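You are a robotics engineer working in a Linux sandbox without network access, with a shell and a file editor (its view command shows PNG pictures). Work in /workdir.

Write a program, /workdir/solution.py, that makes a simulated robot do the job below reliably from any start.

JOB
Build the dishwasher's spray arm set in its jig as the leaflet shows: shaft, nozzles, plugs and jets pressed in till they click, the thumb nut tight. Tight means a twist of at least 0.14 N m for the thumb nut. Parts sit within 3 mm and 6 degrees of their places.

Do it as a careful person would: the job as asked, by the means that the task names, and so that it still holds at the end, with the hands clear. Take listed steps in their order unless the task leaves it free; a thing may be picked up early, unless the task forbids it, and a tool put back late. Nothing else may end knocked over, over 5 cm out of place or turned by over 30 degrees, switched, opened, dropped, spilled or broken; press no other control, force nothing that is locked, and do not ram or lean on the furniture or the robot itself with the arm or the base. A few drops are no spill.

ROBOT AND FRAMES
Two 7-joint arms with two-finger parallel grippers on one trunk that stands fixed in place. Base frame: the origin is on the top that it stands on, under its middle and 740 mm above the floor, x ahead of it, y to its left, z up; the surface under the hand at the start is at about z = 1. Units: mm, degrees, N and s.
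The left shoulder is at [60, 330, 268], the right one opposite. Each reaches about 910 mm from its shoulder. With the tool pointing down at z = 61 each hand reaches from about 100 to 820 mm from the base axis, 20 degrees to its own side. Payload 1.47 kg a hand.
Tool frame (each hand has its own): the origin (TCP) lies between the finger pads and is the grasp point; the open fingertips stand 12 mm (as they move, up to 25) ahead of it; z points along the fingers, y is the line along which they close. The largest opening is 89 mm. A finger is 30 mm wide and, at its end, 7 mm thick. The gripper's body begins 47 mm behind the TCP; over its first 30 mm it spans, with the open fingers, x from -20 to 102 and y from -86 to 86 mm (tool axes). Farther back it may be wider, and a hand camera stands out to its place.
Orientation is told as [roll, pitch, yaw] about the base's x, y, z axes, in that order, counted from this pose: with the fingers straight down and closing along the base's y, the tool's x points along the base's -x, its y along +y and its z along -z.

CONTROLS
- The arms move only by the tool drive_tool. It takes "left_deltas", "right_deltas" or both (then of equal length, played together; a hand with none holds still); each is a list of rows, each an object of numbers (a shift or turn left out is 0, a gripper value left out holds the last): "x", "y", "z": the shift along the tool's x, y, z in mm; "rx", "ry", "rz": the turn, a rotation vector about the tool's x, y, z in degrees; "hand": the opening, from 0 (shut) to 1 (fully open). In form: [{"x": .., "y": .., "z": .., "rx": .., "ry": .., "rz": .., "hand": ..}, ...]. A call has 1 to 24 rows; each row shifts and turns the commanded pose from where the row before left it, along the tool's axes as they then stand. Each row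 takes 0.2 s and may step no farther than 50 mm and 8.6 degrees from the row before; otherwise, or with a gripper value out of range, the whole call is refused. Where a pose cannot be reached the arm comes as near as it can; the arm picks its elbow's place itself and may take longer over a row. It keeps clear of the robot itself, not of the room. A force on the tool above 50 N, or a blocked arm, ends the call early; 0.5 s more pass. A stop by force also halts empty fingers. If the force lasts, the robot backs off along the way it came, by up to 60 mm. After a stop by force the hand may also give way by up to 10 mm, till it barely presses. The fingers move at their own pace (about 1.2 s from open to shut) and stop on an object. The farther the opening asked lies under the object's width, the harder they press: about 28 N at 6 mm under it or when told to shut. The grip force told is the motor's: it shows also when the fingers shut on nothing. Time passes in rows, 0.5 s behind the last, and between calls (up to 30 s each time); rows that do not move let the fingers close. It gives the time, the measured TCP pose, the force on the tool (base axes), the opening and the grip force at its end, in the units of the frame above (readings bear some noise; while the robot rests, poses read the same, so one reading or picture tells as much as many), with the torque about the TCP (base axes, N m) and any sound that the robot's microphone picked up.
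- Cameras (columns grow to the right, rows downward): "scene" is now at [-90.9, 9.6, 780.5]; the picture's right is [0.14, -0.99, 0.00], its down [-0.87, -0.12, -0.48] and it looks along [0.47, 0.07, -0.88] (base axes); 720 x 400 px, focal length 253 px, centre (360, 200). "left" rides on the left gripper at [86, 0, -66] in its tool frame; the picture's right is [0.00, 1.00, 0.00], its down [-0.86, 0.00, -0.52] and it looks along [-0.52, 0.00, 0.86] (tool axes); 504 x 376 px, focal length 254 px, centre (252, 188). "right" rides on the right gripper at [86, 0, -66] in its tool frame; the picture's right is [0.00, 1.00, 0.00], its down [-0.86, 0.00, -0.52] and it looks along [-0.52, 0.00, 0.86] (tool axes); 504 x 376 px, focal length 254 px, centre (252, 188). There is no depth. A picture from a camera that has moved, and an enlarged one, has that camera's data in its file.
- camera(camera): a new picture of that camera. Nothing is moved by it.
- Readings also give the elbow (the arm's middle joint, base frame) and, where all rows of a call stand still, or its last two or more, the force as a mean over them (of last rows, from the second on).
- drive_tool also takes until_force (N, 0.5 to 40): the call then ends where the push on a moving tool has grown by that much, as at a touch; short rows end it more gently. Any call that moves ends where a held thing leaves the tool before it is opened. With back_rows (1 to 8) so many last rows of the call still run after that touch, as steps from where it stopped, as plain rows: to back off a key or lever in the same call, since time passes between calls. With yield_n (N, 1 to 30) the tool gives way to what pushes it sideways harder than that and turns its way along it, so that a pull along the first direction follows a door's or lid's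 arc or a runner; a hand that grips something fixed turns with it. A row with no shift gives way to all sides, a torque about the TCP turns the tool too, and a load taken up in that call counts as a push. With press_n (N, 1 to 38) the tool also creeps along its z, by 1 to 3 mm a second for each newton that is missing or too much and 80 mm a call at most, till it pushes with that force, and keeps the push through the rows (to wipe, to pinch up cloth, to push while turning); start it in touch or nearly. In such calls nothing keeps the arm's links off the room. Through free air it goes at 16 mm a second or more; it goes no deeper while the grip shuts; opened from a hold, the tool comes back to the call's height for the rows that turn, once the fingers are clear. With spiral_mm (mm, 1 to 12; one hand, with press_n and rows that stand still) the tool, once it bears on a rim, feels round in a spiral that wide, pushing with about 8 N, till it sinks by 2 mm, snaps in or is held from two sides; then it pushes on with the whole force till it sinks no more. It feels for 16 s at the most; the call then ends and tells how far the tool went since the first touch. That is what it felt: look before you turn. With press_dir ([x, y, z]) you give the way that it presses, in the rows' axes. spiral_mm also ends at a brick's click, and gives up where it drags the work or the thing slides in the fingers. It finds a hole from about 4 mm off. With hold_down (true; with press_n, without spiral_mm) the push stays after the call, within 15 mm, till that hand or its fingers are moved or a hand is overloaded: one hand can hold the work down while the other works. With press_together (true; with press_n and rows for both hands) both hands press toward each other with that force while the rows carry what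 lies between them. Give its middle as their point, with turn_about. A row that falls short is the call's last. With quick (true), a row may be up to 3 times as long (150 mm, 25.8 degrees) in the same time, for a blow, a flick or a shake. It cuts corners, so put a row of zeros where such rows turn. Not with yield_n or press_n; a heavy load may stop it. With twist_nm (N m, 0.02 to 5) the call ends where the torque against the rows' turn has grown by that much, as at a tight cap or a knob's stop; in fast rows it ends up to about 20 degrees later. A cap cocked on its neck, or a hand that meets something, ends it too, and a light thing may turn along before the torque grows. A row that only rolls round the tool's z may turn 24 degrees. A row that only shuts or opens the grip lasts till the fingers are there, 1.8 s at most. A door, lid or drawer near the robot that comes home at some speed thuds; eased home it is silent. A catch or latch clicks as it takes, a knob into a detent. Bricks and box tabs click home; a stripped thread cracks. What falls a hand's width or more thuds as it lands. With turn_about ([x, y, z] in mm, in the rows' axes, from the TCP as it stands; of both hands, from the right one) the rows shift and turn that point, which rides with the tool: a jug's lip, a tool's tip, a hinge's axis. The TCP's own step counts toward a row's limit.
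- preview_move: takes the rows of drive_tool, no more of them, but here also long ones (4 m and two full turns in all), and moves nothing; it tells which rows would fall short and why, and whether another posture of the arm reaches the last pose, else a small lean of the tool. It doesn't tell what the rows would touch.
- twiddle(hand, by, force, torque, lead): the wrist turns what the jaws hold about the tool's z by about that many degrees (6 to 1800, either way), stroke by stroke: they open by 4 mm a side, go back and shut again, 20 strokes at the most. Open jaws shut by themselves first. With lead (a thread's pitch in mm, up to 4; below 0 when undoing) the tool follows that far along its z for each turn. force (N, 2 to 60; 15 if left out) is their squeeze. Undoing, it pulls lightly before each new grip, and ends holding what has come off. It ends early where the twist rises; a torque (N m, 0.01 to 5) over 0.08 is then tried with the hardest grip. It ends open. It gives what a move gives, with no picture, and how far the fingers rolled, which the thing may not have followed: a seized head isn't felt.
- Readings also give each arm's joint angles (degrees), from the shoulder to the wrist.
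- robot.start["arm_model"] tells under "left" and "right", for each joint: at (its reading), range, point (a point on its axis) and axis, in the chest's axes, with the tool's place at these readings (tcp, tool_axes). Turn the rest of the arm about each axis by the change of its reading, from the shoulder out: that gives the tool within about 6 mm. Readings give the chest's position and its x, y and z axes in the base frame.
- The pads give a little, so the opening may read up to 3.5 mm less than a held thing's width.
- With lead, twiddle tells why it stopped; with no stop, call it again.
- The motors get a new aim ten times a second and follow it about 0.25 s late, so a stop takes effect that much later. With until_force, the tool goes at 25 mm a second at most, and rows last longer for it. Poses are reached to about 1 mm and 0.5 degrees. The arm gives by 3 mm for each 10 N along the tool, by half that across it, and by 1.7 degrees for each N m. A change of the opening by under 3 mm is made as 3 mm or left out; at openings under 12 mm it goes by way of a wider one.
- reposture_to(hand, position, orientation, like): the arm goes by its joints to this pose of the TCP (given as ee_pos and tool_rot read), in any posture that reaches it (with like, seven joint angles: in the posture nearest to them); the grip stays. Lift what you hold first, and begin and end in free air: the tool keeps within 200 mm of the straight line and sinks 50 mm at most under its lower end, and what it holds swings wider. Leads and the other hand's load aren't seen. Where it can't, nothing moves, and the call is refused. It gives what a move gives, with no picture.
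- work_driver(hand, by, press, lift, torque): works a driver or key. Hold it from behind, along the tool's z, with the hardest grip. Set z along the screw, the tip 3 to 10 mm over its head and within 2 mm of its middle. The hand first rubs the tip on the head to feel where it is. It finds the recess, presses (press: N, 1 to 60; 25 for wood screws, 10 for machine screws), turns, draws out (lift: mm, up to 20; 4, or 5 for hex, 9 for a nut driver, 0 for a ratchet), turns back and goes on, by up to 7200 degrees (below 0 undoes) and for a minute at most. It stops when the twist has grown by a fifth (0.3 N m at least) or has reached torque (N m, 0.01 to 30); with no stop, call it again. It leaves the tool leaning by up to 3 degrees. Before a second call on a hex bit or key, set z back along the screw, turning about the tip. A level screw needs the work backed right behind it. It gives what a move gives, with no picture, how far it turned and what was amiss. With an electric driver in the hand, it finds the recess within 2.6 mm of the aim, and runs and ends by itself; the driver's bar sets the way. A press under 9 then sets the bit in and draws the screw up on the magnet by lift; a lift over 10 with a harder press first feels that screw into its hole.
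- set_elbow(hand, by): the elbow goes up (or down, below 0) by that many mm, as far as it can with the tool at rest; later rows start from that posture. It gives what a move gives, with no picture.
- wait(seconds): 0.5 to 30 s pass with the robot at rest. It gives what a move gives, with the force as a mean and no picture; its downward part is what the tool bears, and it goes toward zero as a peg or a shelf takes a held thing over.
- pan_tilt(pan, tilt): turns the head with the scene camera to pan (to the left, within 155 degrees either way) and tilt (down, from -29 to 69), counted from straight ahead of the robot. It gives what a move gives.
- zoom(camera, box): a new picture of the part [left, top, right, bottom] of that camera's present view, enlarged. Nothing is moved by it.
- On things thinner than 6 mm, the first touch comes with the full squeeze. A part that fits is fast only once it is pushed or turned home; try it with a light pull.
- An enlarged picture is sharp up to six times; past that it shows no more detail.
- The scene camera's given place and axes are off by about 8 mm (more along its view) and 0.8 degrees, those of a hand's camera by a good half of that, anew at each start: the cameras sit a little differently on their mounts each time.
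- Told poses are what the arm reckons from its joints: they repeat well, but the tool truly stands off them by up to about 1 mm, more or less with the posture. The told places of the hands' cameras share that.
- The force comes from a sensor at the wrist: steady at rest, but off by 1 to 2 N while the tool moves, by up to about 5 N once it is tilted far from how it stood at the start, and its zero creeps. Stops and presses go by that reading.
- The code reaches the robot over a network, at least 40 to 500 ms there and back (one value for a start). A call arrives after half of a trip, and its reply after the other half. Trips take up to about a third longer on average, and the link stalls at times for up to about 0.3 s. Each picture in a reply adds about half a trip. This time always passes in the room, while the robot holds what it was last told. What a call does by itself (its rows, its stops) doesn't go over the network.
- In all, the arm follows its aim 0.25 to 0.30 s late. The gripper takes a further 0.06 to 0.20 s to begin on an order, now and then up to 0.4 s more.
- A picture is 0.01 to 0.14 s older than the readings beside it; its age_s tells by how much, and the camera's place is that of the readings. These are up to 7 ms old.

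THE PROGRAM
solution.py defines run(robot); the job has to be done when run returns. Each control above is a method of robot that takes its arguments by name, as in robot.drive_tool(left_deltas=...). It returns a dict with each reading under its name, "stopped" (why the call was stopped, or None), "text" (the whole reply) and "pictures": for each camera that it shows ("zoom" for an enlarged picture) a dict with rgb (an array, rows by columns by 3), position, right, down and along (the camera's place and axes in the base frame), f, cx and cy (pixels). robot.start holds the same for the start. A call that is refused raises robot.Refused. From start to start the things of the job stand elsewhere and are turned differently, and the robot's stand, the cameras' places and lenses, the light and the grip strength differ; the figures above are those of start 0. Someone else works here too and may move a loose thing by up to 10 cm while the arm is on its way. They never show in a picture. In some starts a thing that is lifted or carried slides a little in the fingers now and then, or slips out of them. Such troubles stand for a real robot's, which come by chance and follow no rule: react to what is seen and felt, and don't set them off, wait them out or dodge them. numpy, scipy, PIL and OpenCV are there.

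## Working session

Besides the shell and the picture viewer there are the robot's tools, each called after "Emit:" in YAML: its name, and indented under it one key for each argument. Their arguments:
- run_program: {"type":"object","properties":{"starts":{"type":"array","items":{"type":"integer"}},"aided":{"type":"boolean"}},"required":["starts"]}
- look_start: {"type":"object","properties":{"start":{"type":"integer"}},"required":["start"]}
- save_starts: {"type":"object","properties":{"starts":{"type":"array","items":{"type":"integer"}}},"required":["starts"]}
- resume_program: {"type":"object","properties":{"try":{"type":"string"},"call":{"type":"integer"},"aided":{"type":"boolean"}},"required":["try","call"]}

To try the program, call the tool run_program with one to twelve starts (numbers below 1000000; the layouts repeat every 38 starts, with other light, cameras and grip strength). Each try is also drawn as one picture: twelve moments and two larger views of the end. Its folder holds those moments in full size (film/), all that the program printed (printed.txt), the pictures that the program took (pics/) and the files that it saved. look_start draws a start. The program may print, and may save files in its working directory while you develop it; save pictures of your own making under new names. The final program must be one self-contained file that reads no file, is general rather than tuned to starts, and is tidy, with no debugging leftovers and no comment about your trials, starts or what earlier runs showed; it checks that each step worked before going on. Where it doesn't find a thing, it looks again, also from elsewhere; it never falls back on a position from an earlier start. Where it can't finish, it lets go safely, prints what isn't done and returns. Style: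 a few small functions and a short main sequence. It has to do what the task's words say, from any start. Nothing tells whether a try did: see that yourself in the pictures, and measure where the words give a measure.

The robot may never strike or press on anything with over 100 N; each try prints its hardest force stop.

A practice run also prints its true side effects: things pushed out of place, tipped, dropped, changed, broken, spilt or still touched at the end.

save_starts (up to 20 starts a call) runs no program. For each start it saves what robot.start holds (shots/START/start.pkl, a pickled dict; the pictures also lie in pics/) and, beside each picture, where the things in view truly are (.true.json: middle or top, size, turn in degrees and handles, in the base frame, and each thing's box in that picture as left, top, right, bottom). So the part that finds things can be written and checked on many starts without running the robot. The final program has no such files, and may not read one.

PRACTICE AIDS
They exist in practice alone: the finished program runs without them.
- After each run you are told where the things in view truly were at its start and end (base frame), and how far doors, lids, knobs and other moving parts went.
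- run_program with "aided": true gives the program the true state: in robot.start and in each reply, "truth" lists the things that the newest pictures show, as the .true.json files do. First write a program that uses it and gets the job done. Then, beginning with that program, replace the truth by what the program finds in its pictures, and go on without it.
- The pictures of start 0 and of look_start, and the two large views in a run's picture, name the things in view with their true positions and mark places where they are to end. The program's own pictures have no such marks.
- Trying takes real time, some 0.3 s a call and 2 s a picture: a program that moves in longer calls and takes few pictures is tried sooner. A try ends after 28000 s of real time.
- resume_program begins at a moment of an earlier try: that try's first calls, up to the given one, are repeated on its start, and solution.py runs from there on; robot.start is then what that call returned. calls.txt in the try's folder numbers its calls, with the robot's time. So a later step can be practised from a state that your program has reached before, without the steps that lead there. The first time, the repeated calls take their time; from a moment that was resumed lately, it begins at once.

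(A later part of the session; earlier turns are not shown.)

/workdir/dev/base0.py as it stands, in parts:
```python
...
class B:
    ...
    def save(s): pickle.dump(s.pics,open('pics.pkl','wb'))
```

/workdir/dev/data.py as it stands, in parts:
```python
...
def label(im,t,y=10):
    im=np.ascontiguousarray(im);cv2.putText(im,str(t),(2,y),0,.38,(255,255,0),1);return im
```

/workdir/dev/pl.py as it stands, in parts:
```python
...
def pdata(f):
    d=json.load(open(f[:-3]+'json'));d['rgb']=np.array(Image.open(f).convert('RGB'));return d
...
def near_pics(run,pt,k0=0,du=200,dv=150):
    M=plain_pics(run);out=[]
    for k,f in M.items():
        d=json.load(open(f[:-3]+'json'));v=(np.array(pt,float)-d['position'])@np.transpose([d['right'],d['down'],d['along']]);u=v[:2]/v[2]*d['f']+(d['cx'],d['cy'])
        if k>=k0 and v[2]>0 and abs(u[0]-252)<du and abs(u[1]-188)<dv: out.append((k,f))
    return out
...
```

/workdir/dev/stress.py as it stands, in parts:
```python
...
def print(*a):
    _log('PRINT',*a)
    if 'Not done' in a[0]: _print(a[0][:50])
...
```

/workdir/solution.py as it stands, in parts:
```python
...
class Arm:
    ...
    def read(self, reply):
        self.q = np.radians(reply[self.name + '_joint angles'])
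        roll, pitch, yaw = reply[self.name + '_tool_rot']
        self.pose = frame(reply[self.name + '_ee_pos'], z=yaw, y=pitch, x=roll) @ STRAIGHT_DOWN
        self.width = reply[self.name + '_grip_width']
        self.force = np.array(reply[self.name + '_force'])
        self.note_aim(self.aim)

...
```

Emit:
run_program:
  starts: [1022,1023,1024,1025,1026,1027,1028,1029,1030,1031]
  aided: false

```text
start 1022: the program ran to its end; ended at 1562 s after 796 calls; force stops 0; side effects: none; picture: runs/041_start1022/film.png
truly, at the start (base frame, mm): seal ring middle [290.0, -350.0, 6.0], turned 46.0 degrees; bearing bush middle [492.0, -398.0, 7.0], turned 81.0 degrees; bearing bush middle [258.0, -417.0, 7.0], turned 57.0 degrees; wash arm middle [278.0, -23.0, 12.0], turned -88.0 degrees; rinse arm middle [477.0, -140.0, 10.0], turned -95.0 degrees; arm shaft middle [185.0, -288.0, 62.0], turned -108.0 degrees; flush plug middle [494.0, 175.0, 13.0], turned -150.0 degrees; flush plug middle [447.0, 147.0, 13.0], turned -72.0 degrees; wash nozzle middle [510.0, 340.0, 13.0], turned 59.0 degrees; rinse jet middle [361.0, -395.0, 13.0], turned -169.0 degrees; thumb nut middle [557.0, -461.0, 9.0], turned 87.0 degrees; leaflet middle [646.0, -66.0, 133.0], turned -91.0 degrees; spray arm jig middle [370.0, -70.0, 55.0], turned -90.0 degrees; nozzle holder middle [379.0, 250.0, 10.0], turned -90.0 degrees; jet holder middle [380.0, -462.0, 10.0], turned -90.0 degrees
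truly, at the end (base frame, mm): bearing bush middle [369.0, -70.0, 117.0], turned 14.0 degrees; spacer sleeve middle [369.0, -70.0, 84.0], turned -161.0 degrees; wash arm middle [369.0, -70.0, 62.0], turned -90.0 degrees; rinse arm middle [369.0, -70.0, 104.0], turned -90.0 degrees; arm shaft middle [369.0, -70.0, 76.0], turned 90.0 degrees; flush plug middle [368.0, 97.0, 75.0], turned -136.0 degrees; wash nozzle middle [369.0, -155.0, 76.0], turned -152.0 degrees; wash nozzle middle [368.0, 15.0, 75.0], turned 28.0 degrees; wash nozzle middle [369.0, -195.0, 75.0], turned 166.0 degrees; wash nozzle middle [368.0, -25.0, 75.0], turned 75.0 degrees; wash nozzle middle [368.0, 55.0, 75.0], turned 139.0 degrees; wash nozzle middle [369.0, -115.0, 75.0], turned -41.0 degrees; rinse jet middle [368.0, 95.0, 115.0], turned 20.0 degrees; rinse jet middle [368.0, 5.0, 115.0], turned -92.0 degrees; rinse jet middle [369.0, -145.0, 115.0], turned -12.0 degrees; thumb nut middle [369.0, -70.0, 132.0], turned 103.0 degrees
Setback: no arm reaches there

start 1023: the program ran to its end; ended at 1484 s after 715 calls; force stops 0; side effects: none; picture: runs/041_start1023/film.png
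truly, at the start (base frame, mm): seal ring middle [131.0, 63.0, 4.0], turned -10.0 degrees; bearing bush middle [151.0, 11.0, 5.0], turned 62.0 degrees; bearing bush middle [158.0, 302.0, 5.0], turned 105.0 degrees; spacer sleeve middle [228.0, 102.0, 14.0], turned 85.0 degrees; wash arm middle [261.0, 330.0, 12.0], turned -90.0 degrees; rinse arm middle [505.0, 389.0, 10.0], turned -89.0 degrees; arm shaft middle [337.0, 19.0, 64.0], turned -114.0 degrees; flush plug middle [220.0, 557.0, 13.0], turned -172.0 degrees; flush plug middle [138.0, 726.0, 11.0], turned 90.0 degrees; wash nozzle middle [85.0, 608.0, 11.0], turned 130.0 degrees; wash nozzle middle [410.0, 723.0, 13.0], turned -26.0 degrees; wash nozzle middle [270.0, 566.0, 13.0], turned -140.0 degrees; wash nozzle middle [178.0, 752.0, 11.0], turned 129.0 degrees; wash nozzle middle [343.0, 782.0, 11.0], turned -129.0 degrees; wash nozzle middle [143.0, 425.0, 11.0], turned -146.0 degrees; rinse jet middle [442.0, 167.0, 13.0], turned 64.0 degrees
truly, at the end (base frame, mm): bearing bush middle [370.0, 330.0, 117.0], turned 92.0 degrees; spacer sleeve middle [369.0, 329.0, 84.0], turned 134.0 degrees; wash arm middle [369.0, 329.0, 62.0], turned -90.0 degrees; rinse arm middle [369.0, 329.0, 104.0], turned -90.0 degrees; arm shaft middle [369.0, 330.0, 76.0], turned -90.0 degrees; wash nozzle middle [369.0, 244.0, 75.0], turned -118.0 degrees; wash nozzle middle [369.0, 284.0, 75.0], turned -153.0 degrees; wash nozzle middle [369.0, 374.0, 75.0], turned 125.0 degrees; rinse jet middle [369.0, 254.0, 115.0], turned 79.0 degrees; thumb nut middle [369.0, 330.0, 132.0], turned 174.0 degrees
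Setback: the shaft slipped out of the fingers
Setback: the shaft is not in its seat
Setback: the wash arm sits askew in the fingers
Setback: the wash arm slipped out of the fingers
Setback: the rinse arm slipped out of the fingers
Setback: the rinse arm is not in its seat

start 1024: the program ran to its end; ended at 1261 s after 606 calls; force stops 0; side effects: none; picture: runs/041_start1024/film.png
truly, at the start (base frame, mm): seal ring middle [569.0, 36.0, 4.0], turned 94.0 degrees; bearing bush middle [511.0, 112.0, 7.0], turned -128.0 degrees; spacer sleeve middle [403.0, 156.0, 14.0], turned 79.0 degrees; wash arm middle [204.0, 379.0, 12.0], turned 90.0 degrees; rinse arm middle [472.0, 464.0, 10.0], turned -86.0 degrees; arm shaft middle [139.0, 131.0, 62.0], turned -61.0 degrees; flush plug middle [274.0, 866.0, 11.0], turned 82.0 degrees; flush plug middle [125.0, 621.0, 11.0], turned 162.0 degrees; wash nozzle middle [524.0, 811.0, 13.0], turned -92.0 degrees; wash nozzle middle [389.0, 689.0, 13.0], turned 0.0 degrees; wash nozzle middle [266.0, 581.0, 13.0], turned 164.0 degrees; wash nozzle middle [238.0, 658.0, 13.0], turned 9.0 degrees; wash nozzle middle [292.0, 640.0, 13.0], turned 96.0 degrees; wash nozzle middle [275.0, 370.0, 13.0], turned -77.0 degrees; rinse jet middle [348.0, 106.0, 13.0], turned -68.0 degrees; rinse jet middle [630.0, 194.0, 11.0], turned -109.0 degrees
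truly, at the end (base frame, mm): bearing bush middle [369.0, 430.0, 117.0], turned -126.0 degrees; spacer sleeve middle [369.0, 430.0, 84.0], turned 108.0 degrees; wash arm middle [368.0, 430.0, 62.0], turned 90.0 degrees; rinse arm middle [369.0, 429.0, 104.0], turned -90.0 degrees; arm shaft middle [369.0, 430.0, 76.0], turned 0.0 degrees; flush plug middle [368.0, 597.0, 75.0], turned 67.0 degrees; flush plug middle [369.0, 263.0, 75.0], turned 147.0 degrees; wash nozzle middle [369.0, 305.0, 75.0], turned -91.0 degrees; wash nozzle middle [369.0, 385.0, 75.0], turned 112.0 degrees; wash nozzle middle [368.0, 475.0, 75.0], turned -1.0 degrees; rinse jet middle [369.0, 264.0, 115.0], turned 67.0 degrees; thumb nut middle [369.0, 430.0, 132.0], turned 135.0 degrees

start 1025: the program ran to its end; ended at 1322 s after 680 calls; force stops 0; side effects: none; picture: runs/041_start1025/film.png
truly, at the start (base frame, mm): seal ring middle [590.0, -317.0, 4.0], turned -75.0 degrees; bearing bush middle [481.0, -274.0, 7.0], turned 3.0 degrees; bearing bush middle [76.0, -212.0, 5.0], turned 13.0 degrees; spacer sleeve middle [356.0, -238.0, 14.0], turned -18.0 degrees; wash arm middle [273.0, 46.0, 12.0], turned -90.0 degrees; rinse arm middle [487.0, -6.0, 10.0], turned -91.0 degrees; arm shaft middle [606.0, -249.0, 62.0], turned -39.0 degrees; flush plug middle [565.0, 442.0, 11.0], turned 161.0 degrees; flush plug middle [143.0, 241.0, 11.0], turned -25.0 degrees; wash nozzle middle [480.0, 472.0, 8.0], turned 1.0 degrees; wash nozzle middle [427.0, 279.0, 13.0], turned 20.0 degrees; wash nozzle middle [516.0, 486.0, 11.0], turned -20.0 degrees; wash nozzle middle [438.0, 89.0, 13.0], turned -158.0 degrees; wash nozzle middle [440.0, 236.0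, 13.0], turned 156.0 degrees; rinse jet middle [524.0, -412.0, 13.0], turned 86.0 degrees; thumb nut middle [209.0, -198.0, 10.0], turned 85.0 degrees
truly, at the end (base frame, mm): bearing bush middle [370.0, 30.0, 117.0], turned -45.0 degrees; spacer sleeve middle [369.0, 30.0, 84.0], turned -18.0 degrees; wash arm middle [369.0, 29.0, 62.0], turned -90.0 degrees; rinse arm middle [369.0, 29.0, 104.0], turned -90.0 degrees; arm shaft middle [369.0, 30.0, 76.0], turned 0.0 degrees; flush plug middle [369.0, 196.0, 75.0], turned 147.0 degrees; flush plug middle [369.0, -138.0, 75.0], turned -100.0 degrees; wash nozzle middle [369.0, -56.0, 75.0], turned -40.0 degrees; wash nozzle middle [369.0, -96.0, 75.0], turned -123.0 degrees; thumb nut middle [369.0, 30.0, 132.0], turned 10.0 degrees

start 1026: the program ran to its end; ended at 2120 s after 939 calls; force stops 0; side effects: none; picture: runs/041_start1026/film.png
truly, at the start (base frame, mm): seal ring middle [529.0, -311.0, 6.0], turned 58.0 degrees; bearing bush middle [518.0, 10.0, 7.0], turned 95.0 degrees; bearing bush middle [251.0, -132.0, 7.0], turned 85.0 degrees; spacer sleeve middle [159.0, -113.0, 12.0], turned -77.0 degrees; wash arm middle [274.0, 103.0, 12.0], turned -88.0 degrees; rinse arm middle [461.0, 132.0, 10.0], turned -94.0 degrees; arm shaft middle [494.0, -186.0, 64.0], turned 48.0 degrees; flush plug middle [498.0, 498.0, 13.0], turned -82.0 degrees; flush plug middle [541.0, 553.0, 13.0], turned 170.0 degrees; wash nozzle middle [303.0, 355.0, 13.0], turned -81.0 degrees; wash nozzle middle [518.0, 351.0, 13.0], turned 98.0 degrees; wash nozzle middle [305.0, 521.0, 13.0], turned -53.0 degrees; wash nozzle middle [603.0, 411.0, 11.0], turned 142.0 degrees; rinse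 jet middle [440.0, -124.0, 13.0], turned 57.0 degrees; rinse jet middle [399.0, -172.0, 13.0], turned -16.0 degrees; rinse jet middle [548.0, -122.0, 11.0], turned 82.0 degrees
truly, at the end (base frame, mm): bearing bush middle [369.0, 131.0, 117.0], turned -168.0 degrees; spacer sleeve middle [369.0, 130.0, 84.0], turned -1.0 degrees; wash arm middle [369.0, 131.0, 62.0], turned -90.0 degrees; rinse arm middle [369.0, 129.0, 104.0], turned -90.0 degrees; arm shaft middle [369.0, 130.0, 76.0], turned 90.0 degrees; flush plug middle [369.0, -36.0, 75.0], turned -172.0 degrees; flush plug middle [368.0, 298.0, 75.0], turned 125.0 degrees; wash nozzle middle [369.0, 86.0, 75.0], turned -21.0 degrees; wash nozzle middle [368.0, 176.0, 75.0], turned -172.0 degrees; wash nozzle middle [368.0, 216.0, 75.0], turned -175.0 degrees; wash nozzle middle [368.0, 256.0, 75.0], turned -116.0 degrees; rinse jet middle [369.0, -36.0, 115.0], turned 72.0 degrees; rinse jet middle [368.0, 294.0, 115.0], turned 81.0 degrees; rinse jet middle [369.0, 54.0, 115.0], turned 93.0 degrees; thumb nut middle [369.0, 130.0, 132.0], turned -130.0 degrees
Setback: the wash arm slipped out of the fingers
Setback: the wash arm is not in its seat
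Setback: the wash arm is not where it was seen
Setback: the wash arm is not where it was seen
Setback: no grasp fits the wash arm as it lay
Setback: the nozzle slipped out of the fingers
Setback: the fingers missed the nozzle

start 1027: the program ran to its end; ended at 1710 s after 735 calls; force stops 0; side effects: none; picture: runs/041_start1027/film.png
truly, at the start (base frame, mm): seal ring middle [412.0, -45.0, 6.0], turned -88.0 degrees; bearing bush middle [593.0, -80.0, 5.0], turned 72.0 degrees; bearing bush middle [494.0, -72.0, 7.0], turned -78.0 degrees; spacer sleeve middle [556.0, -227.0, 12.0], turned -26.0 degrees; wash arm middle [215.0, 260.0, 12.0], turned -71.0 degrees; rinse arm middle [455.0, 209.0, 10.0], turned -92.0 degrees; arm shaft middle [106.0, -102.0, 62.0], turned 121.0 degrees; flush plug middle [511.0, 486.0, 13.0], turned 68.0 degrees; flush plug middle [542.0, 591.0, 13.0], turned -157.0 degrees; wash nozzle middle [425.0, 476.0, 13.0], turned -172.0 degrees; wash nozzle middle [441.0, 676.0, 11.0], turned 137.0 degrees; wash nozzle middle [503.0, 427.0, 13.0], turned -2.0 degrees; wash nozzle middle [249.0, 532.0, 13.0], turned -75.0 degrees; rinse jet middle [494.0, -200.0, 11.0], turned 77.0 degrees; rinse jet middle [315.0, -94.0, 13.0], turned -39.0 degrees; rinse jet middle [579.0, -166.0, 11.0], turned -23.0 degrees
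truly, at the end (base frame, mm): bearing bush middle [369.0, 231.0, 117.0], turned 13.0 degrees; spacer sleeve middle [369.0, 230.0, 84.0], turned 95.0 degrees; wash arm middle [369.0, 229.0, 62.0], turned -90.0 degrees; rinse arm middle [369.0, 230.0, 104.0], turned -90.0 degrees; arm shaft middle [369.0, 230.0, 76.0], turned -179.0 degrees; flush plug middle [369.0, 62.0, 75.0], turned -7.0 degrees; flush plug middle [370.0, 396.0, 75.0], turned -127.0 degrees; wash nozzle middle [369.0, 144.0, 75.0], turned -61.0 degrees; wash nozzle middle [369.0, 104.0, 75.0], turned -61.0 degrees; rinse jet middle [368.0, 305.0, 115.0], turned 113.0 degrees; rinse jet middle [369.0, 65.0, 115.0], turned -74.0 degrees; rinse jet middle [368.0, 395.0, 115.0], turned 112.0 degrees; rinse jet middle [369.0, 155.0, 115.0], turned 143.0 degrees; thumb nut middle [369.0, 230.0, 132.0], turned 16.0 degrees
Setback: the fingers missed the nozzle

start 1028: the program ran to its end; ended at 1685 s after 1005 calls; force stops 0; side effects: none; picture: runs/041_start1028/film.png
truly, at the start (base frame, mm): bearing bush middle [622.0, 51.0, 5.0], turned -67.0 degrees; bearing bush middle [462.0, -116.0, 7.0], turned -53.0 degrees; wash arm middle [284.0, 303.0, 12.0], turned -90.0 degrees; rinse arm middle [472.0, 343.0, 10.0], turned 92.0 degrees; flush plug middle [297.0, 619.0, 13.0], turned 63.0 degrees; wash nozzle middle [534.0, 634.0, 13.0], turned -134.0 degrees; rinse jet middle [489.0, 76.0, 13.0], turned -121.0 degrees; rinse jet middle [602.0, 115.0, 11.0], turned 42.0 degrees; thumb nut middle [515.0, -67.0, 11.0], turned -85.0 degrees; spray arm jig middle [370.0, 330.0, 55.0], turned -90.0 degrees; jet holder middle [379.0, -62.0, 10.0], turned -90.0 degrees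; leaflet middle [651.0, 360.0, 133.0], turned -90.0 degrees; nozzle holder middle [398.0, 676.0, 10.0], turned -109.0 degrees; long divider middle [469.0, -267.0, 30.0], turned -90.0 degrees; long divider middle [439.0, -267.0, 30.0], turned -90.0 degrees; cross divider middle [499.0, -267.0, 30.0], turned -90.0 degrees
truly, at the end (base frame, mm): bearing bush middle [462.0, -116.0, 7.0], turned -53.0 degrees; wash arm middle [369.0, 330.0, 62.0], turned -90.0 degrees; rinse arm middle [369.0, 329.0, 104.0], turned 90.0 degrees; flush plug middle [370.0, 497.0, 75.0], turned -7.0 degrees; rinse jet middle [452.0, -181.0, 9.0], turned -54.0 degrees; rinse jet middle [369.0, 404.0, 115.0], turned -56.0 degrees
Setback: the jet is not where it was seen
Setback: the jet slipped out of the fingers
Setback: no jet was found
Not done: the jet and the parts after it are not mounted

start 1029: the program ran to its end; ended at 1346 s after 678 calls; force stops 0; side effects: none; picture: runs/041_start1029/film.png
truly, at the start (base frame, mm): seal ring middle [204.0, -248.0, 5.0], turned 75.0 degrees; bearing bush middle [278.0, -174.0, 7.0], turned -50.0 degrees; bearing bush middle [239.0, -78.0, 7.0], turned -122.0 degrees; spacer sleeve middle [272.0, -333.0, 14.0], turned -16.0 degrees; wash arm middle [132.0, 8.0, 10.0], turned 99.0 degrees; rinse arm middle [474.0, -69.0, 10.0], turned -89.0 degrees; arm shaft middle [432.0, -334.0, 64.0], turned 102.0 degrees; flush plug middle [224.0, 206.0, 13.0], turned 133.0 degrees; flush plug middle [349.0, 340.0, 13.0], turned 81.0 degrees; wash nozzle middle [433.0, 364.0, 11.0], turned 74.0 degrees; wash nozzle middle [260.0, 10.0, 13.0], turned 179.0 degrees; wash nozzle middle [522.0, -27.0, 13.0],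 turned 126.0 degrees; wash nozzle middle [478.0, 313.0, 13.0], turned 105.0 degrees; wash nozzle middle [344.0, 381.0, 11.0], turned 52.0 degrees; wash nozzle middle [248.0, 157.0, 10.0], turned -68.0 degrees; rinse jet middle [446.0, -399.0, 13.0], turned 171.0 degrees
truly, at the end (base frame, mm): bearing bush middle [369.0, -70.0, 117.0], turned -91.0 degrees; spacer sleeve middle [370.0, -70.0, 84.0], turned -17.0 degrees; wash arm middle [369.0, -70.0, 62.0], turned 90.0 degrees; rinse arm middle [369.0, -70.0, 104.0], turned -90.0 degrees; arm shaft middle [369.0, -70.0, 76.0], turned -178.0 degrees; flush plug middle [369.0, -237.0, 75.0], turned 119.0 degrees; flush plug middle [368.0, 97.0, 75.0], turned 81.0 degrees; wash nozzle middle [368.0, 15.0, 75.0], turned 45.0 degrees; wash nozzle middle [369.0, -115.0, 75.0], turned -167.0 degrees; wash nozzle middle [369.0, -25.0, 75.0], turned -174.0 degrees; wash nozzle middle [369.0, -155.0, 75.0], turned 90.0 degrees; rinse jet middle [369.0, 5.0, 115.0], turned 162.0 degrees; thumb nut middle [369.0, -70.0, 132.0], turned 31.0 degrees
Setback: the fingers missed the nozzle

start 1030: the program ran to its end; ended at 1315 s after 639 calls; force stops 0; side effects: none; picture: runs/041_start1030/film.png
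truly, at the start (base frame, mm): seal ring middle [238.0, -69.0, 6.0], turned 110.0 degrees; bearing bush middle [441.0, -197.0, 7.0], turned 51.0 degrees; spacer sleeve middle [568.0, -135.0, 12.0], turned 80.0 degrees; wash arm middle [240.0, 172.0, 12.0], turned -97.0 degrees; rinse arm middle [508.0, 75.0, 10.0], turned -87.0 degrees; arm shaft middle [655.0, -154.0, 62.0], turned -163.0 degrees; flush plug middle [378.0, 519.0, 13.0], turned 170.0 degrees; flush plug middle [627.0, 422.0, 11.0], turned 72.0 degrees; wash nozzle middle [438.0, 366.0, 13.0], turned -105.0 degrees; wash nozzle middle [454.0, 263.0, 13.0], turned 129.0 degrees; wash nozzle middle [505.0, 468.0, 13.0], turned 4.0 degrees; wash nozzle middle [471.0, 583.0, 11.0], turned -148.0 degrees; rinse jet middle [539.0, -207.0, 13.0], turned 4.0 degrees; rinse jet middle [154.0, -34.0, 11.0], turned 115.0 degrees; rinse jet middle [228.0, -177.0, 13.0], turned -100.0 degrees; thumb nut middle [124.0, -195.0, 9.0], turned 70.0 degrees
truly, at the end (base frame, mm): bearing bush middle [369.0, 130.0, 117.0], turned -90.0 degrees; spacer sleeve middle [369.0, 130.0, 84.0], turned 154.0 degrees; wash arm middle [369.0, 131.0, 62.0], turned -90.0 degrees; rinse arm middle [370.0, 130.0, 104.0], turned -90.0 degrees; arm shaft middle [369.0, 130.0, 76.0], turned 180.0 degrees; flush plug middle [368.0, 298.0, 75.0], turned 141.0 degrees; flush plug middle [369.0, -36.0, 75.0], turned -47.0 degrees; wash nozzle middle [368.0, 176.0, 75.0], turned -164.0 degrees; wash nozzle middle [369.0, 86.0, 75.0], turned 41.0 degrees; wash nozzle middle [369.0, 6.0, 75.0], turned 159.0 degrees; wash nozzle middle [368.0, 216.0, 75.0], turned -11.0 degrees; wash nozzle middle [368.0, 256.0, 75.0], turned 138.0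 degrees; wash nozzle middle [369.0, 46.0, 75.0], turned -40.0 degrees; rinse jet middle [369.0, -35.0, 115.0], turned 100.0 degrees; rinse jet middle [370.0, 205.0, 115.0], turned -40.0 degrees; thumb nut middle [369.0, 130.0, 132.0], turned 116.0 degrees
Setback: no arm reaches there

start 1031: the program ran to its end; ended at 1507 s after 742 calls; force stops 0; side effects: none; picture: runs/041_start1031/film.png
truly, at the start (base frame, mm): seal ring middle [549.0, -376.0, 5.0], turned -56.0 degrees; bearing bush middle [456.0, -270.0, 7.0], turned 6.0 degrees; bearing bush middle [215.0, -282.0, 7.0], turned -73.0 degrees; spacer sleeve middle [191.0, -226.0, 12.0], turned 4.0 degrees; wash arm middle [214.0, 24.0, 12.0], turned 78.0 degrees; rinse arm middle [471.0, 31.0, 10.0], turned -91.0 degrees; arm shaft middle [387.0, -269.0, 64.0], turned -55.0 degrees; flush plug middle [558.0, 435.0, 11.0], turned 108.0 degrees; flush plug middle [317.0, 443.0, 13.0], turned 173.0 degrees; wash nozzle middle [559.0, 323.0, 11.0], turned -99.0 degrees; wash nozzle middle [579.0, 287.0, 11.0], turned -31.0 degrees; wash nozzle middle [390.0, 429.0, 13.0], turned 7.0 degrees; wash nozzle middle [203.0, 414.0, 11.0], turned 96.0 degrees; wash nozzle middle [264.0, 290.0, 13.0], turned 91.0 degrees; wash nozzle middle [274.0, 252.0, 13.0], turned 171.0 degrees; rinse jet middle [604.0, -245.0, 11.0], turned 9.0 degrees
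truly, at the end (base frame, mm): bearing bush middle [369.0, 30.0, 117.0], turned 18.0 degrees; spacer sleeve middle [370.0, 30.0, 84.0], turned 34.0 degrees; wash arm middle [369.0, 30.0, 62.0], turned 90.0 degrees; rinse arm middle [369.0, 29.0, 104.0], turned -90.0 degrees; arm shaft middle [369.0, 30.0, 76.0], turned -90.0 degrees; flush plug middle [368.0, 197.0, 75.0], turned 34.0 degrees; wash nozzle middle [368.0, 155.0, 75.0], turned 21.0 degrees; wash nozzle middle [369.0, 75.0, 75.0], turned 92.0 degrees; wash nozzle middle [370.0, -15.0, 75.0], turned 112.0 degrees; rinse jet middle [370.0, 104.0, 115.0], turned 50.0 degrees; rinse jet middle [370.0, 194.0, 115.0], turned -122.0 degrees; rinse jet middle [369.0, -46.0, 115.0], turned 164.0 degrees; rinse jet middle [369.0, -136.0, 115.0], turned 129.0 degrees; thumb nut middle [369.0, 30.0, 132.0], turned -179.0 degrees
Setback: the fingers missed the nozzle
Setback: the nozzle slipped out of the fingers
Setback: the left arm has no free way
Setback: the rinse arm slipped out of the fingers
```

```bash
cd /workdir; for s in 1022 1023 1024 1025 1026 1027 1028 1029 1030 1031; do echo == $s; ls runs/041_start$s | tr '\n' ' '; echo; grep -c -i click runs/041_start$s/calls.txt; grep -i twiddle runs/041_start$s/calls.txt | tail -2 | cut -c1-400; done; tail -5 runs/041_start1030/calls.txt | cut -c1-400; ls runs/041_start1028/film
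```

```text
== 1022
calls.txt film film.png pics printed.txt solution.py 
0
793 1523.6 s twiddle
794 1558.5 s twiddle
== 1023
calls.txt film film.png pics printed.txt solution.py 
0
712 1454.4 s twiddle
713 1479.4 s twiddle
== 1024
calls.txt film film.png pics printed.txt solution.py 
0
603 1230.8 s twiddle
604 1256.3 s twiddle
== 1025
calls.txt film film.png pics printed.txt solution.py 
0
677 1292.9 s twiddle
678 1318.0 s twiddle
== 1026
calls.txt film film.png pics printed.txt solution.py 
0
936 2079.3 s twiddle
937 2115.1 s twiddle
== 1027
calls.txt film film.png pics printed.txt solution.py 
0
732 1670.2 s twiddle
733 1705.6 s twiddle
== 1028
calls.txt film film.png pics printed.txt solution.py 
0
== 1029
calls.txt film film.png pics printed.txt solution.py 
0
674 1315.9 s twiddle
675 1341.4 s twiddle
== 1030
calls.txt film film.png pics printed.txt solution.py 
0
636 1286.6 s twiddle
637 1311.4 s twiddle
== 1031
calls.txt film film.png pics printed.txt solution.py 
0
723 1464.3 s twiddle
734 1498.4 s twiddle
635 1222.2 s twiddle
636 1286.6 s twiddle
637 1311.4 s twiddle
638 1312.7 s drive_tool
639 1315.1 s reposture_to
00_0s.png
01_63s.png
02_107s.png
03_184s.png
04_284s.png
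05_399s.png
06_616s.png
07_804s.png
08_994s.png
09_1229s.png
10_1437s.png
11_1685s.png
```

View /workdir/runs/041_start1028/film.png

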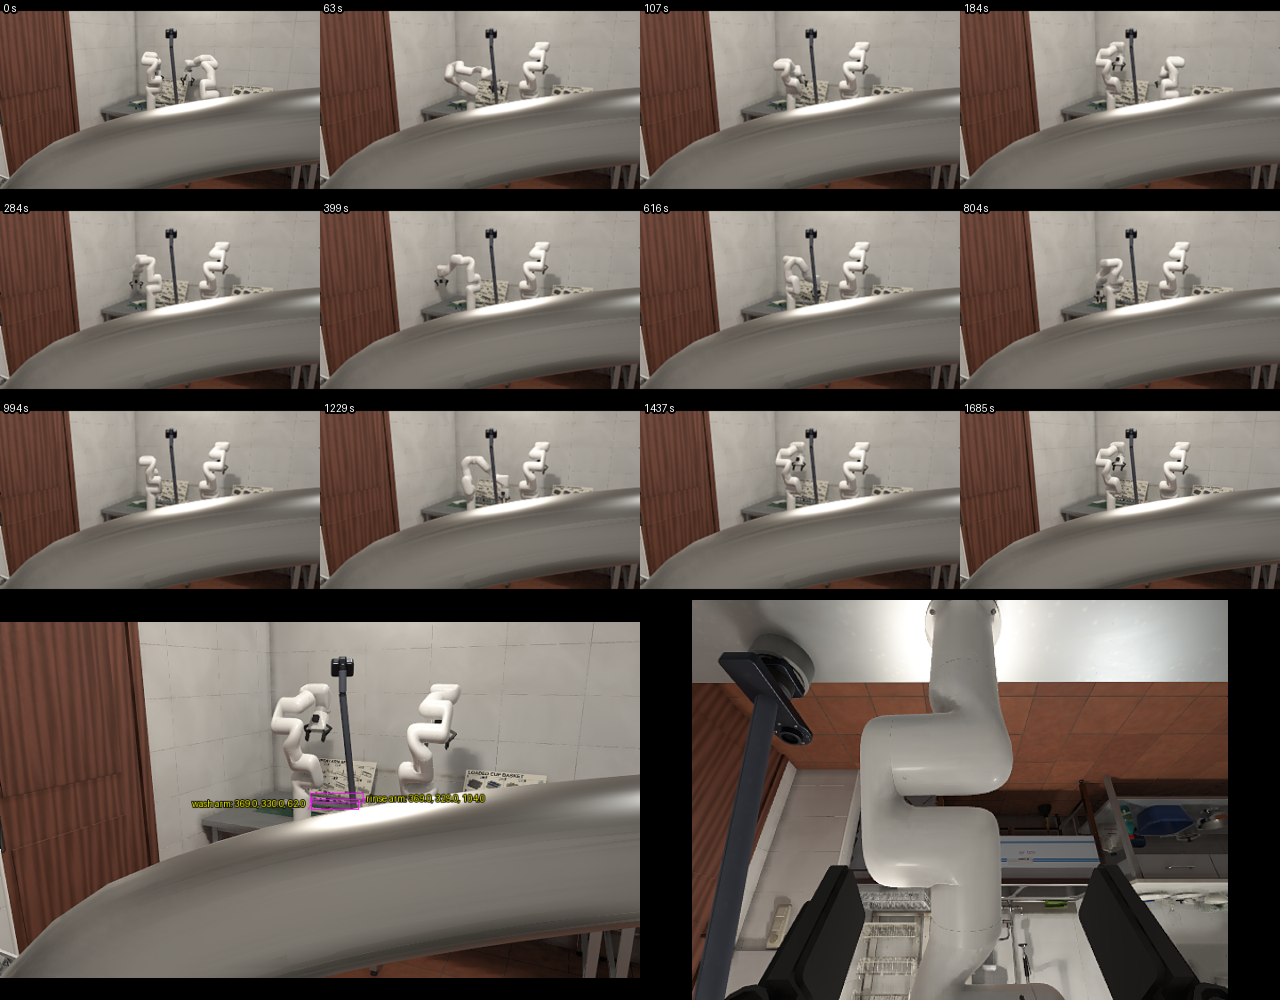

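```bash
cd /workdir && cat dev/pl.py; ls runs/041_start1030/pics | tail -8; ls runs/041_start1028/pics | tail -4; tail -22 runs/041_start1031/calls.txt; grep -n "def tighten" -A45 solution.py | head -90
```

```text
exec(open('/workdir/dev/off.py').read())
import json,os,re
from PIL import Image
def plain_pics(run):
    d=f'/workdir/runs/{run.replace("_","_start")}/'
    calls=[l.split() for l in open(d+'calls.txt')]
    Z=[int(c[0]) for c in calls if c[3]=='zoom']
    F=sorted((f for f in os.listdir(d+'pics') if f.endswith('zoom.png')),key=lambda f:int(f.split('_')[0]))
    print(len(Z),len(F))
    return {z:d+'pics/'+f for z,f in zip(Z,F)}
def ppic(f,width=88.8):
    d=json.load(open(f[:-3]+'json'));d['rgb']=np.array(Image.open(f).convert('RGB'))
    told=frame(d['position']);told[:3,:3]=np.transpose([d['right'],d['down'],d['along']])
    return Picture(types.SimpleNamespace(camera_error=np.eye(4),cast=1,width=width,pose=told@inverse(MOUNT)),d)
def pdata(f):
    d=json.load(open(f[:-3]+'json'));d['rgb']=np.array(Image.open(f).convert('RGB'));return d
def toolof(d):
    told=frame(d['position']);told[:3,:3]=np.transpose([d['right'],d['down'],d['along']]);return told@inverse(MOUNT)
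def cams(run):
    out={}
    for n in('left','right'):
        d=pdata(f'/workdir/runs/{run.replace("_","_start")}/pics/000_{n}.png');a=types.SimpleNamespace(width=88.8,pose=toolof(d))
        print(n,round(calibrate(a,[d]),2),d['f']);out[n]=a
    return out
def cpic(a,f,width=88.8):
    d=pdata(f);a.pose=toolof(d);a.width=width;return Picture(a,d)
def near_pics(run,pt,k0=0,du=200,dv=150):
    M=plain_pics(run);out=[]
    for k,f in M.items():
        d=json.load(open(f[:-3]+'json'));v=(np.array(pt,float)-d['position'])@np.transpose([d['right'],d['down'],d['along']]);u=v[:2]/v[2]*d['f']+(d['cx'],d['cy'])
        if k>=k0 and v[2]>0 and abs(u[0]-252)<du and abs(u[1]-188)<dv: out.append((k,f))
    return out
def small(f,k,s=.5): return label(cv2.resize(np.array(Image.open(f).convert('RGB')),None,fx=s,fy=s,interpolation=cv2.INTER_AREA),str(k))
660_zoom.json
660_zoom.png
676_zoom.json
676_zoom.png
685_zoom.json
685_zoom.png
686_zoom.json
686_zoom.png
998_left.json
998_left.png
999_zoom.json
999_zoom.png
719 1294.3 s drive_tool
720 1297.6 s drive_tool
721 1364.5 s twiddle
722 1428.0 s twiddle
723 1464.3 s twiddle
724 1465.5 s drive_tool
725 1468.9 s reposture_to
726 1470.8 s drive_tool
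727 1472.7 s reposture_to
728 1472.8 s zoom
729 1475.5 s reposture_to
730 1475.6 s zoom
731 1477.8 s drive_tool
732 1479.2 s reposture_to
733 1484.7 s drive_tool
734 1498.4 s twiddle
735 1499.2 s drive_tool
736 1500.5 s drive_tool
737 1502.9 s drive_tool
738 1504.5 s reposture_to
739 1504.6 s zoom
740 1506.8 s reposture_to
1527:def tighten(bench, arm, seat, short=0):
1528-    """Turns the nut and draws the hand back; tells whether it took the torque, at most about `short` mm from home."""
1529-    arm.carry(None)
1530-    for _ in range(6):
1531-        reply = bench.call('twiddle', hand=arm.name, by=1800, force=15, torque=NUT_TORQUE, lead=NUT_LEAD)
1532-        to_go = arm.pose[2, 3] - (seat.home @ grasp(NUT))[2, 3]
1533-        if reply['stopped'] or to_go < -3:
1534-            break
1535-    bench.grip(arm, NUT.width + ROOM)
1536-    bench.drive(arm, backed(arm.aim), 20)
1537-    return 'torque asked for' in str(reply['stopped']) and to_go < short + 4.5
1538-
1539-
1540-def set_in(bench, arm, seat):
1541-    """Takes the held part to its seat and as far home as the grip allows, and lets go of it."""
1542-    seat.tried = True
1543-    clicks = bench.clicks
1544-    line_up(bench, arm, seat)
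1545-    if not (press_in if seat.kind in PRESSED_IN else slide_on)(bench, arm, seat):
1546-        bench.drive(arm, raised(arm.pose, 35), 5)
1547-        raise Failed(f'the {seat.kind.name} did not find its way in')
1548-    if seat.kind is NUT:
1549-        seat.fast = tighten(bench, arm, seat)
1550-    else:
1551-        release(bench, arm)
1552-        seat.fast = bench.clicks > clicks
1553-
1554-
1555-def is_in(bench, seat, short=0):
1556-    """Looks, from up to three sides, whether the part is in its seat, at most about `short` mm from home."""
1557-    kind, before = seat.kind, [(thing, thing.pose) for thing in bench.things]
1558-    for _ in range(3):
1559-        part = Thing(kind, seat.home)
1560-        arm = bench.look(part.middle + (0, 0, 8), 300 if kind in LONG_THINGS else 230, (40, 30, 50, 20), seat.base)
1561-        picture = bench.portrait(arm, part)
1562-        locate(bench, seat, picture, part, 250 if kind in LONG_THINGS else 45 + seat.depth / 2)
1563-        view = picture.behind(bench.clutter(margin=-0.5))
1564-        guess = match(view, [(kind.shape, raised(seat.home, height)) for height in range(12)], 1)[0][2]
1565-        pose, support = fit(kind.shape, guess, [view], (0.2, 0.2, 2, 1, 1, 1), 2)
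1566-        if support > FOUND and has_colour(view, kind, pose) and length((pose - seat.home)[:3, 3]) < short + 4:
1567-            return True
1568-        for thing, pose in before:
1569-            thing.pose = pose
1570-    return False
1571-
1572-
```

```bash
cd /workdir && cat > /tmp/a.py <<'E'
exec(open('/workdir/dev/pl.py').read())
P=near_pics('041_1028',(452,-181,9),600,240,180)
print([k for k,f in P])
ims=[]
for k,f in P:
    d=pdata(f);v=(np.array((452,-181,9.))-d['position'])@np.transpose([d['right'],d['down'],d['along']]);u=v[:2]/v[2]*d['f']+(d['cx'],d['cy'])
    im=d['rgb'].copy();cv2.circle(im,(int(u[0]),int(u[1])),int(25*d['f']/v[2]),(255,0,255),1)
    ims.append(label(cv2.resize(im,(504,376)),str(k)))
ims=ims[:12] if len(ims)<=12 else [ims[i] for i in np.linspace(0,len(ims)-1,12).astype(int)]
while len(ims)%3: ims.append(ims[0]*0)
Image.fromarray(np.vstack([np.hstack(ims[i:i+3]) for i in range(0,len(ims),3)])).save('/tmp/m.png')
E
python3 /tmp/a.py
cat > /tmp/b.py <<'E'
from PIL import Image,ImageDraw
S=[1022,1023,1024,1025,1026,1027,1029,1030,1031]
W=Image.new('RGB',(1920,1200))
for i,s in enumerate(S):
    im=Image.open(f'/workdir/runs/041_start{s}/film.png').crop((0,600,640,1000));ImageDraw.Draw(im).text((5,5),str(s));W.paste(im,(i%3*640,i//3*400))
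W.save('/tmp/ends.png')
E
python3 /tmp/b.py; sed -n 1030,1130p solution.py
```

```text
254 254
[755, 819, 844, 877, 911, 1002]
        self.things = [thing for thing in self.things if thing.mounted or thing.kind not in SMALL_PARTS]
        for looks in range(16):
            kinds = [thing.kind for thing in self.things]
            if looks >= 8 and all(kinds.count(kind) >= kind.count for kind in SMALL_PARTS + LONG_THINGS):
                break
            self.doubt += {0: 1, 10: 0.3}.get(looks, 0)
            self.explore(340 if looks < 8 or all(kind in kinds for kind in LONG_THINGS) else 420)

    def explore(self, distance=340):
        """Looks at the piece of the table that is least known."""
        taken = distance_to(MAST + self.columns() + self.room + self.clutter(), self.spots) < 6
        nearness = np.exp(-(length(self.spots[::3, None] - self.spots) / 130) ** 2)
        best = np.argmax(nearness @ (self.doubt * ~taken))
        self.doubt *= 1 - 0.5 * nearness[best]
        try:
            self.scan(self.look(self.spots[3 * best] * (1, 1, 0), distance, (0, 15, 30, 45)))
        except NoWay:
            pass

    def scan(self, arm):
        """Adds the things that are new in the view of an arm's camera."""
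        centres, radii, rank = arm.balls(arm.q[None], arm.width)
        own = [block(frame(centre), (0, 0, 0), (0, 0, 0), 0.75 * radius) for centre, radius in zip(centres[0, rank < 4], radii)]
        behind = block(np.eye(4), (-FAR, -FAR, 0), (-40, FAR, 30))
        fixed = [behind, *self.columns(), *MAST, *self.room]
        wide = self.picture(arm).masked(own + fixed, 10)
        centre = wide.ground(WIDE / 2, 2)
        for kind in LONG_THINGS:
            if not any(thing.kind is kind for thing in self.things):
                guesses = [frame(centre, z=turn) for turn in np.arange(-90, 90, 1.5)]
                pose = seek(wide.masked(self.clutter(), 18), kind.shape, guesses, 260, 0.62 if kind is JET_HOLDER else 0.53)
                self.things += [Thing(kind, pose)] if pose is not None else []
        wide = wide.masked(self.clutter(margin=3), 12)
        seen = sample(cv2.erode(wide.clear, np.ones((9, 9)), borderValue=0), wide.project(self.spots))
        self.doubt *= 1 - 0.95 * seen * np.exp(-(length(self.spots - centre) / 330) ** 4)
        mounted = [thing.kind for thing in self.things if thing.mounted]
        wanted = [kind for kind in SMALL_PARTS if mounted.count(kind) < kind.count]
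        for point in blobs(wide)[:16]:
            if length(point - centre) < 420 and not hidden(self.clutter(margin=3), wide.eye, point):
                close = self.picture(arm, point, 100)
                support, kind, pose = identify([close], self.foot(point), wanted, 16, self.slope(point))
                if support > FOUND and distance_to(fixed + self.clutter(self.leaflet), moved(pose, kind.shape.middle)) > 3:
                    self.things.append(Thing(kind, pose, (close,)))

    def search(self, ledge, kind):
        """Looks for a dropped part around a point on top of a flat thing."""
        picture = self.picture(self.look(ledge + (0, 0, 10), 260, (25, 40, 10)), ledge, 140)
        known = [each for thing in self.things if thing.kind in SMALL_PARTS for each in thing.blocks(1)]
        support, _, pose = identify([picture.masked(known, ledge[2])], ledge, [kind], 60)
        if support > FOUND + 0.04 and (kind is SHAFT or abs(self.foot(moved(pose, kind.shape.middle))[2] - ledge[2]) < 1):
            self.things.append(Thing(kind, pose, (picture,)))
            self.suspects = []

    def find(self, kind):
        """A loose part of this kind: first one that lies in the way, then one that stands near the hand at work."""
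        for tries in range(20):
            while self.suspects and kind in SMALL_PARTS:
                self.search(self.suspects.pop(0), kind)
            if self.loose(kind):
                hand = min((arm.pose[:3, 3] for arm in self.arms), key=lambda place: place[2])
                return min(self.loose(kind), key=lambda thing: (self.foot(thing.middle)[2] < 5,
                                                                length(thing.middle - hand) + 10 * tilt_of(thing.pose)))
            if tries % 8 == 6:
                self.take_stock()
            else:
                self.explore()
            self.suspects = self.ledges() if tries % 8 == 4 and not self.loose(kind) else []
        raise Missing(f'no {kind.name} was found')

    def forget(self, thing):
        """Notes that a thing is no longer where it was, and is most likely near there."""
        def away(points):
            return length((points - thing.middle)[..., :2])

        self.things = [other for other in self.things if other is not thing]
        self.doubt += 0.03 + 4 * np.exp(-(away(self.spots) / 110) ** 2)
        self.suspects += sorted((ledge for ledge in self.ledges() if away(ledge) < 110 and ledge[2] < thing.middle[2] - 3), key=away)

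    def recognise(self, picture, part):
        """The pose of a known part in a new close picture, and its support."""
        kinds, results = (PLUG, SLEEVE) if part.kind.colour == 'black' else (part.kind,), [(0, None, 0)]
        for middle in self.perches(part):
            support, kind, pose = identify([*part.pictures, picture], self.foot(middle), kinds, 14, self.slope(middle))
            if kind is part.kind:
                results.append((support - length((moved(pose, kind.shape.middle) - middle)[:2]) / 70, pose, support))
        return max(results, key=lambda result: result[0])[1:]

    def refresh(self, arm, thing):
        """Takes a loose thing's pose from a new picture; tells whether it is still there."""
        if thing.kind in LONG_THINGS:
            picture = self.picture(arm).masked(self.clutter(thing), thing.middle[2])
            level = frame(self.foot(thing.middle), z=heading(thing.pose[:, 0]))
            guess = match(picture, [(thing.kind.shape, level @ frame(z=turn)) for turn in (-1, 0, 1)], 12)[0][2]
            pose, support = fit(thing.kind.shape, guess, [picture], (3, 3, 1, 0.3, 0.3, 2), 3)
        else:
            picture = self.picture(arm, thing.middle, 90)
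            pose, support = self.recognise(picture, thing)
        there = support > FOUND - min(0.1, 0.02 * self.whim)
        if there:
            thing.pose, thing.pictures = pose, (*thing.pictures[-1:], picture)
        return there
```

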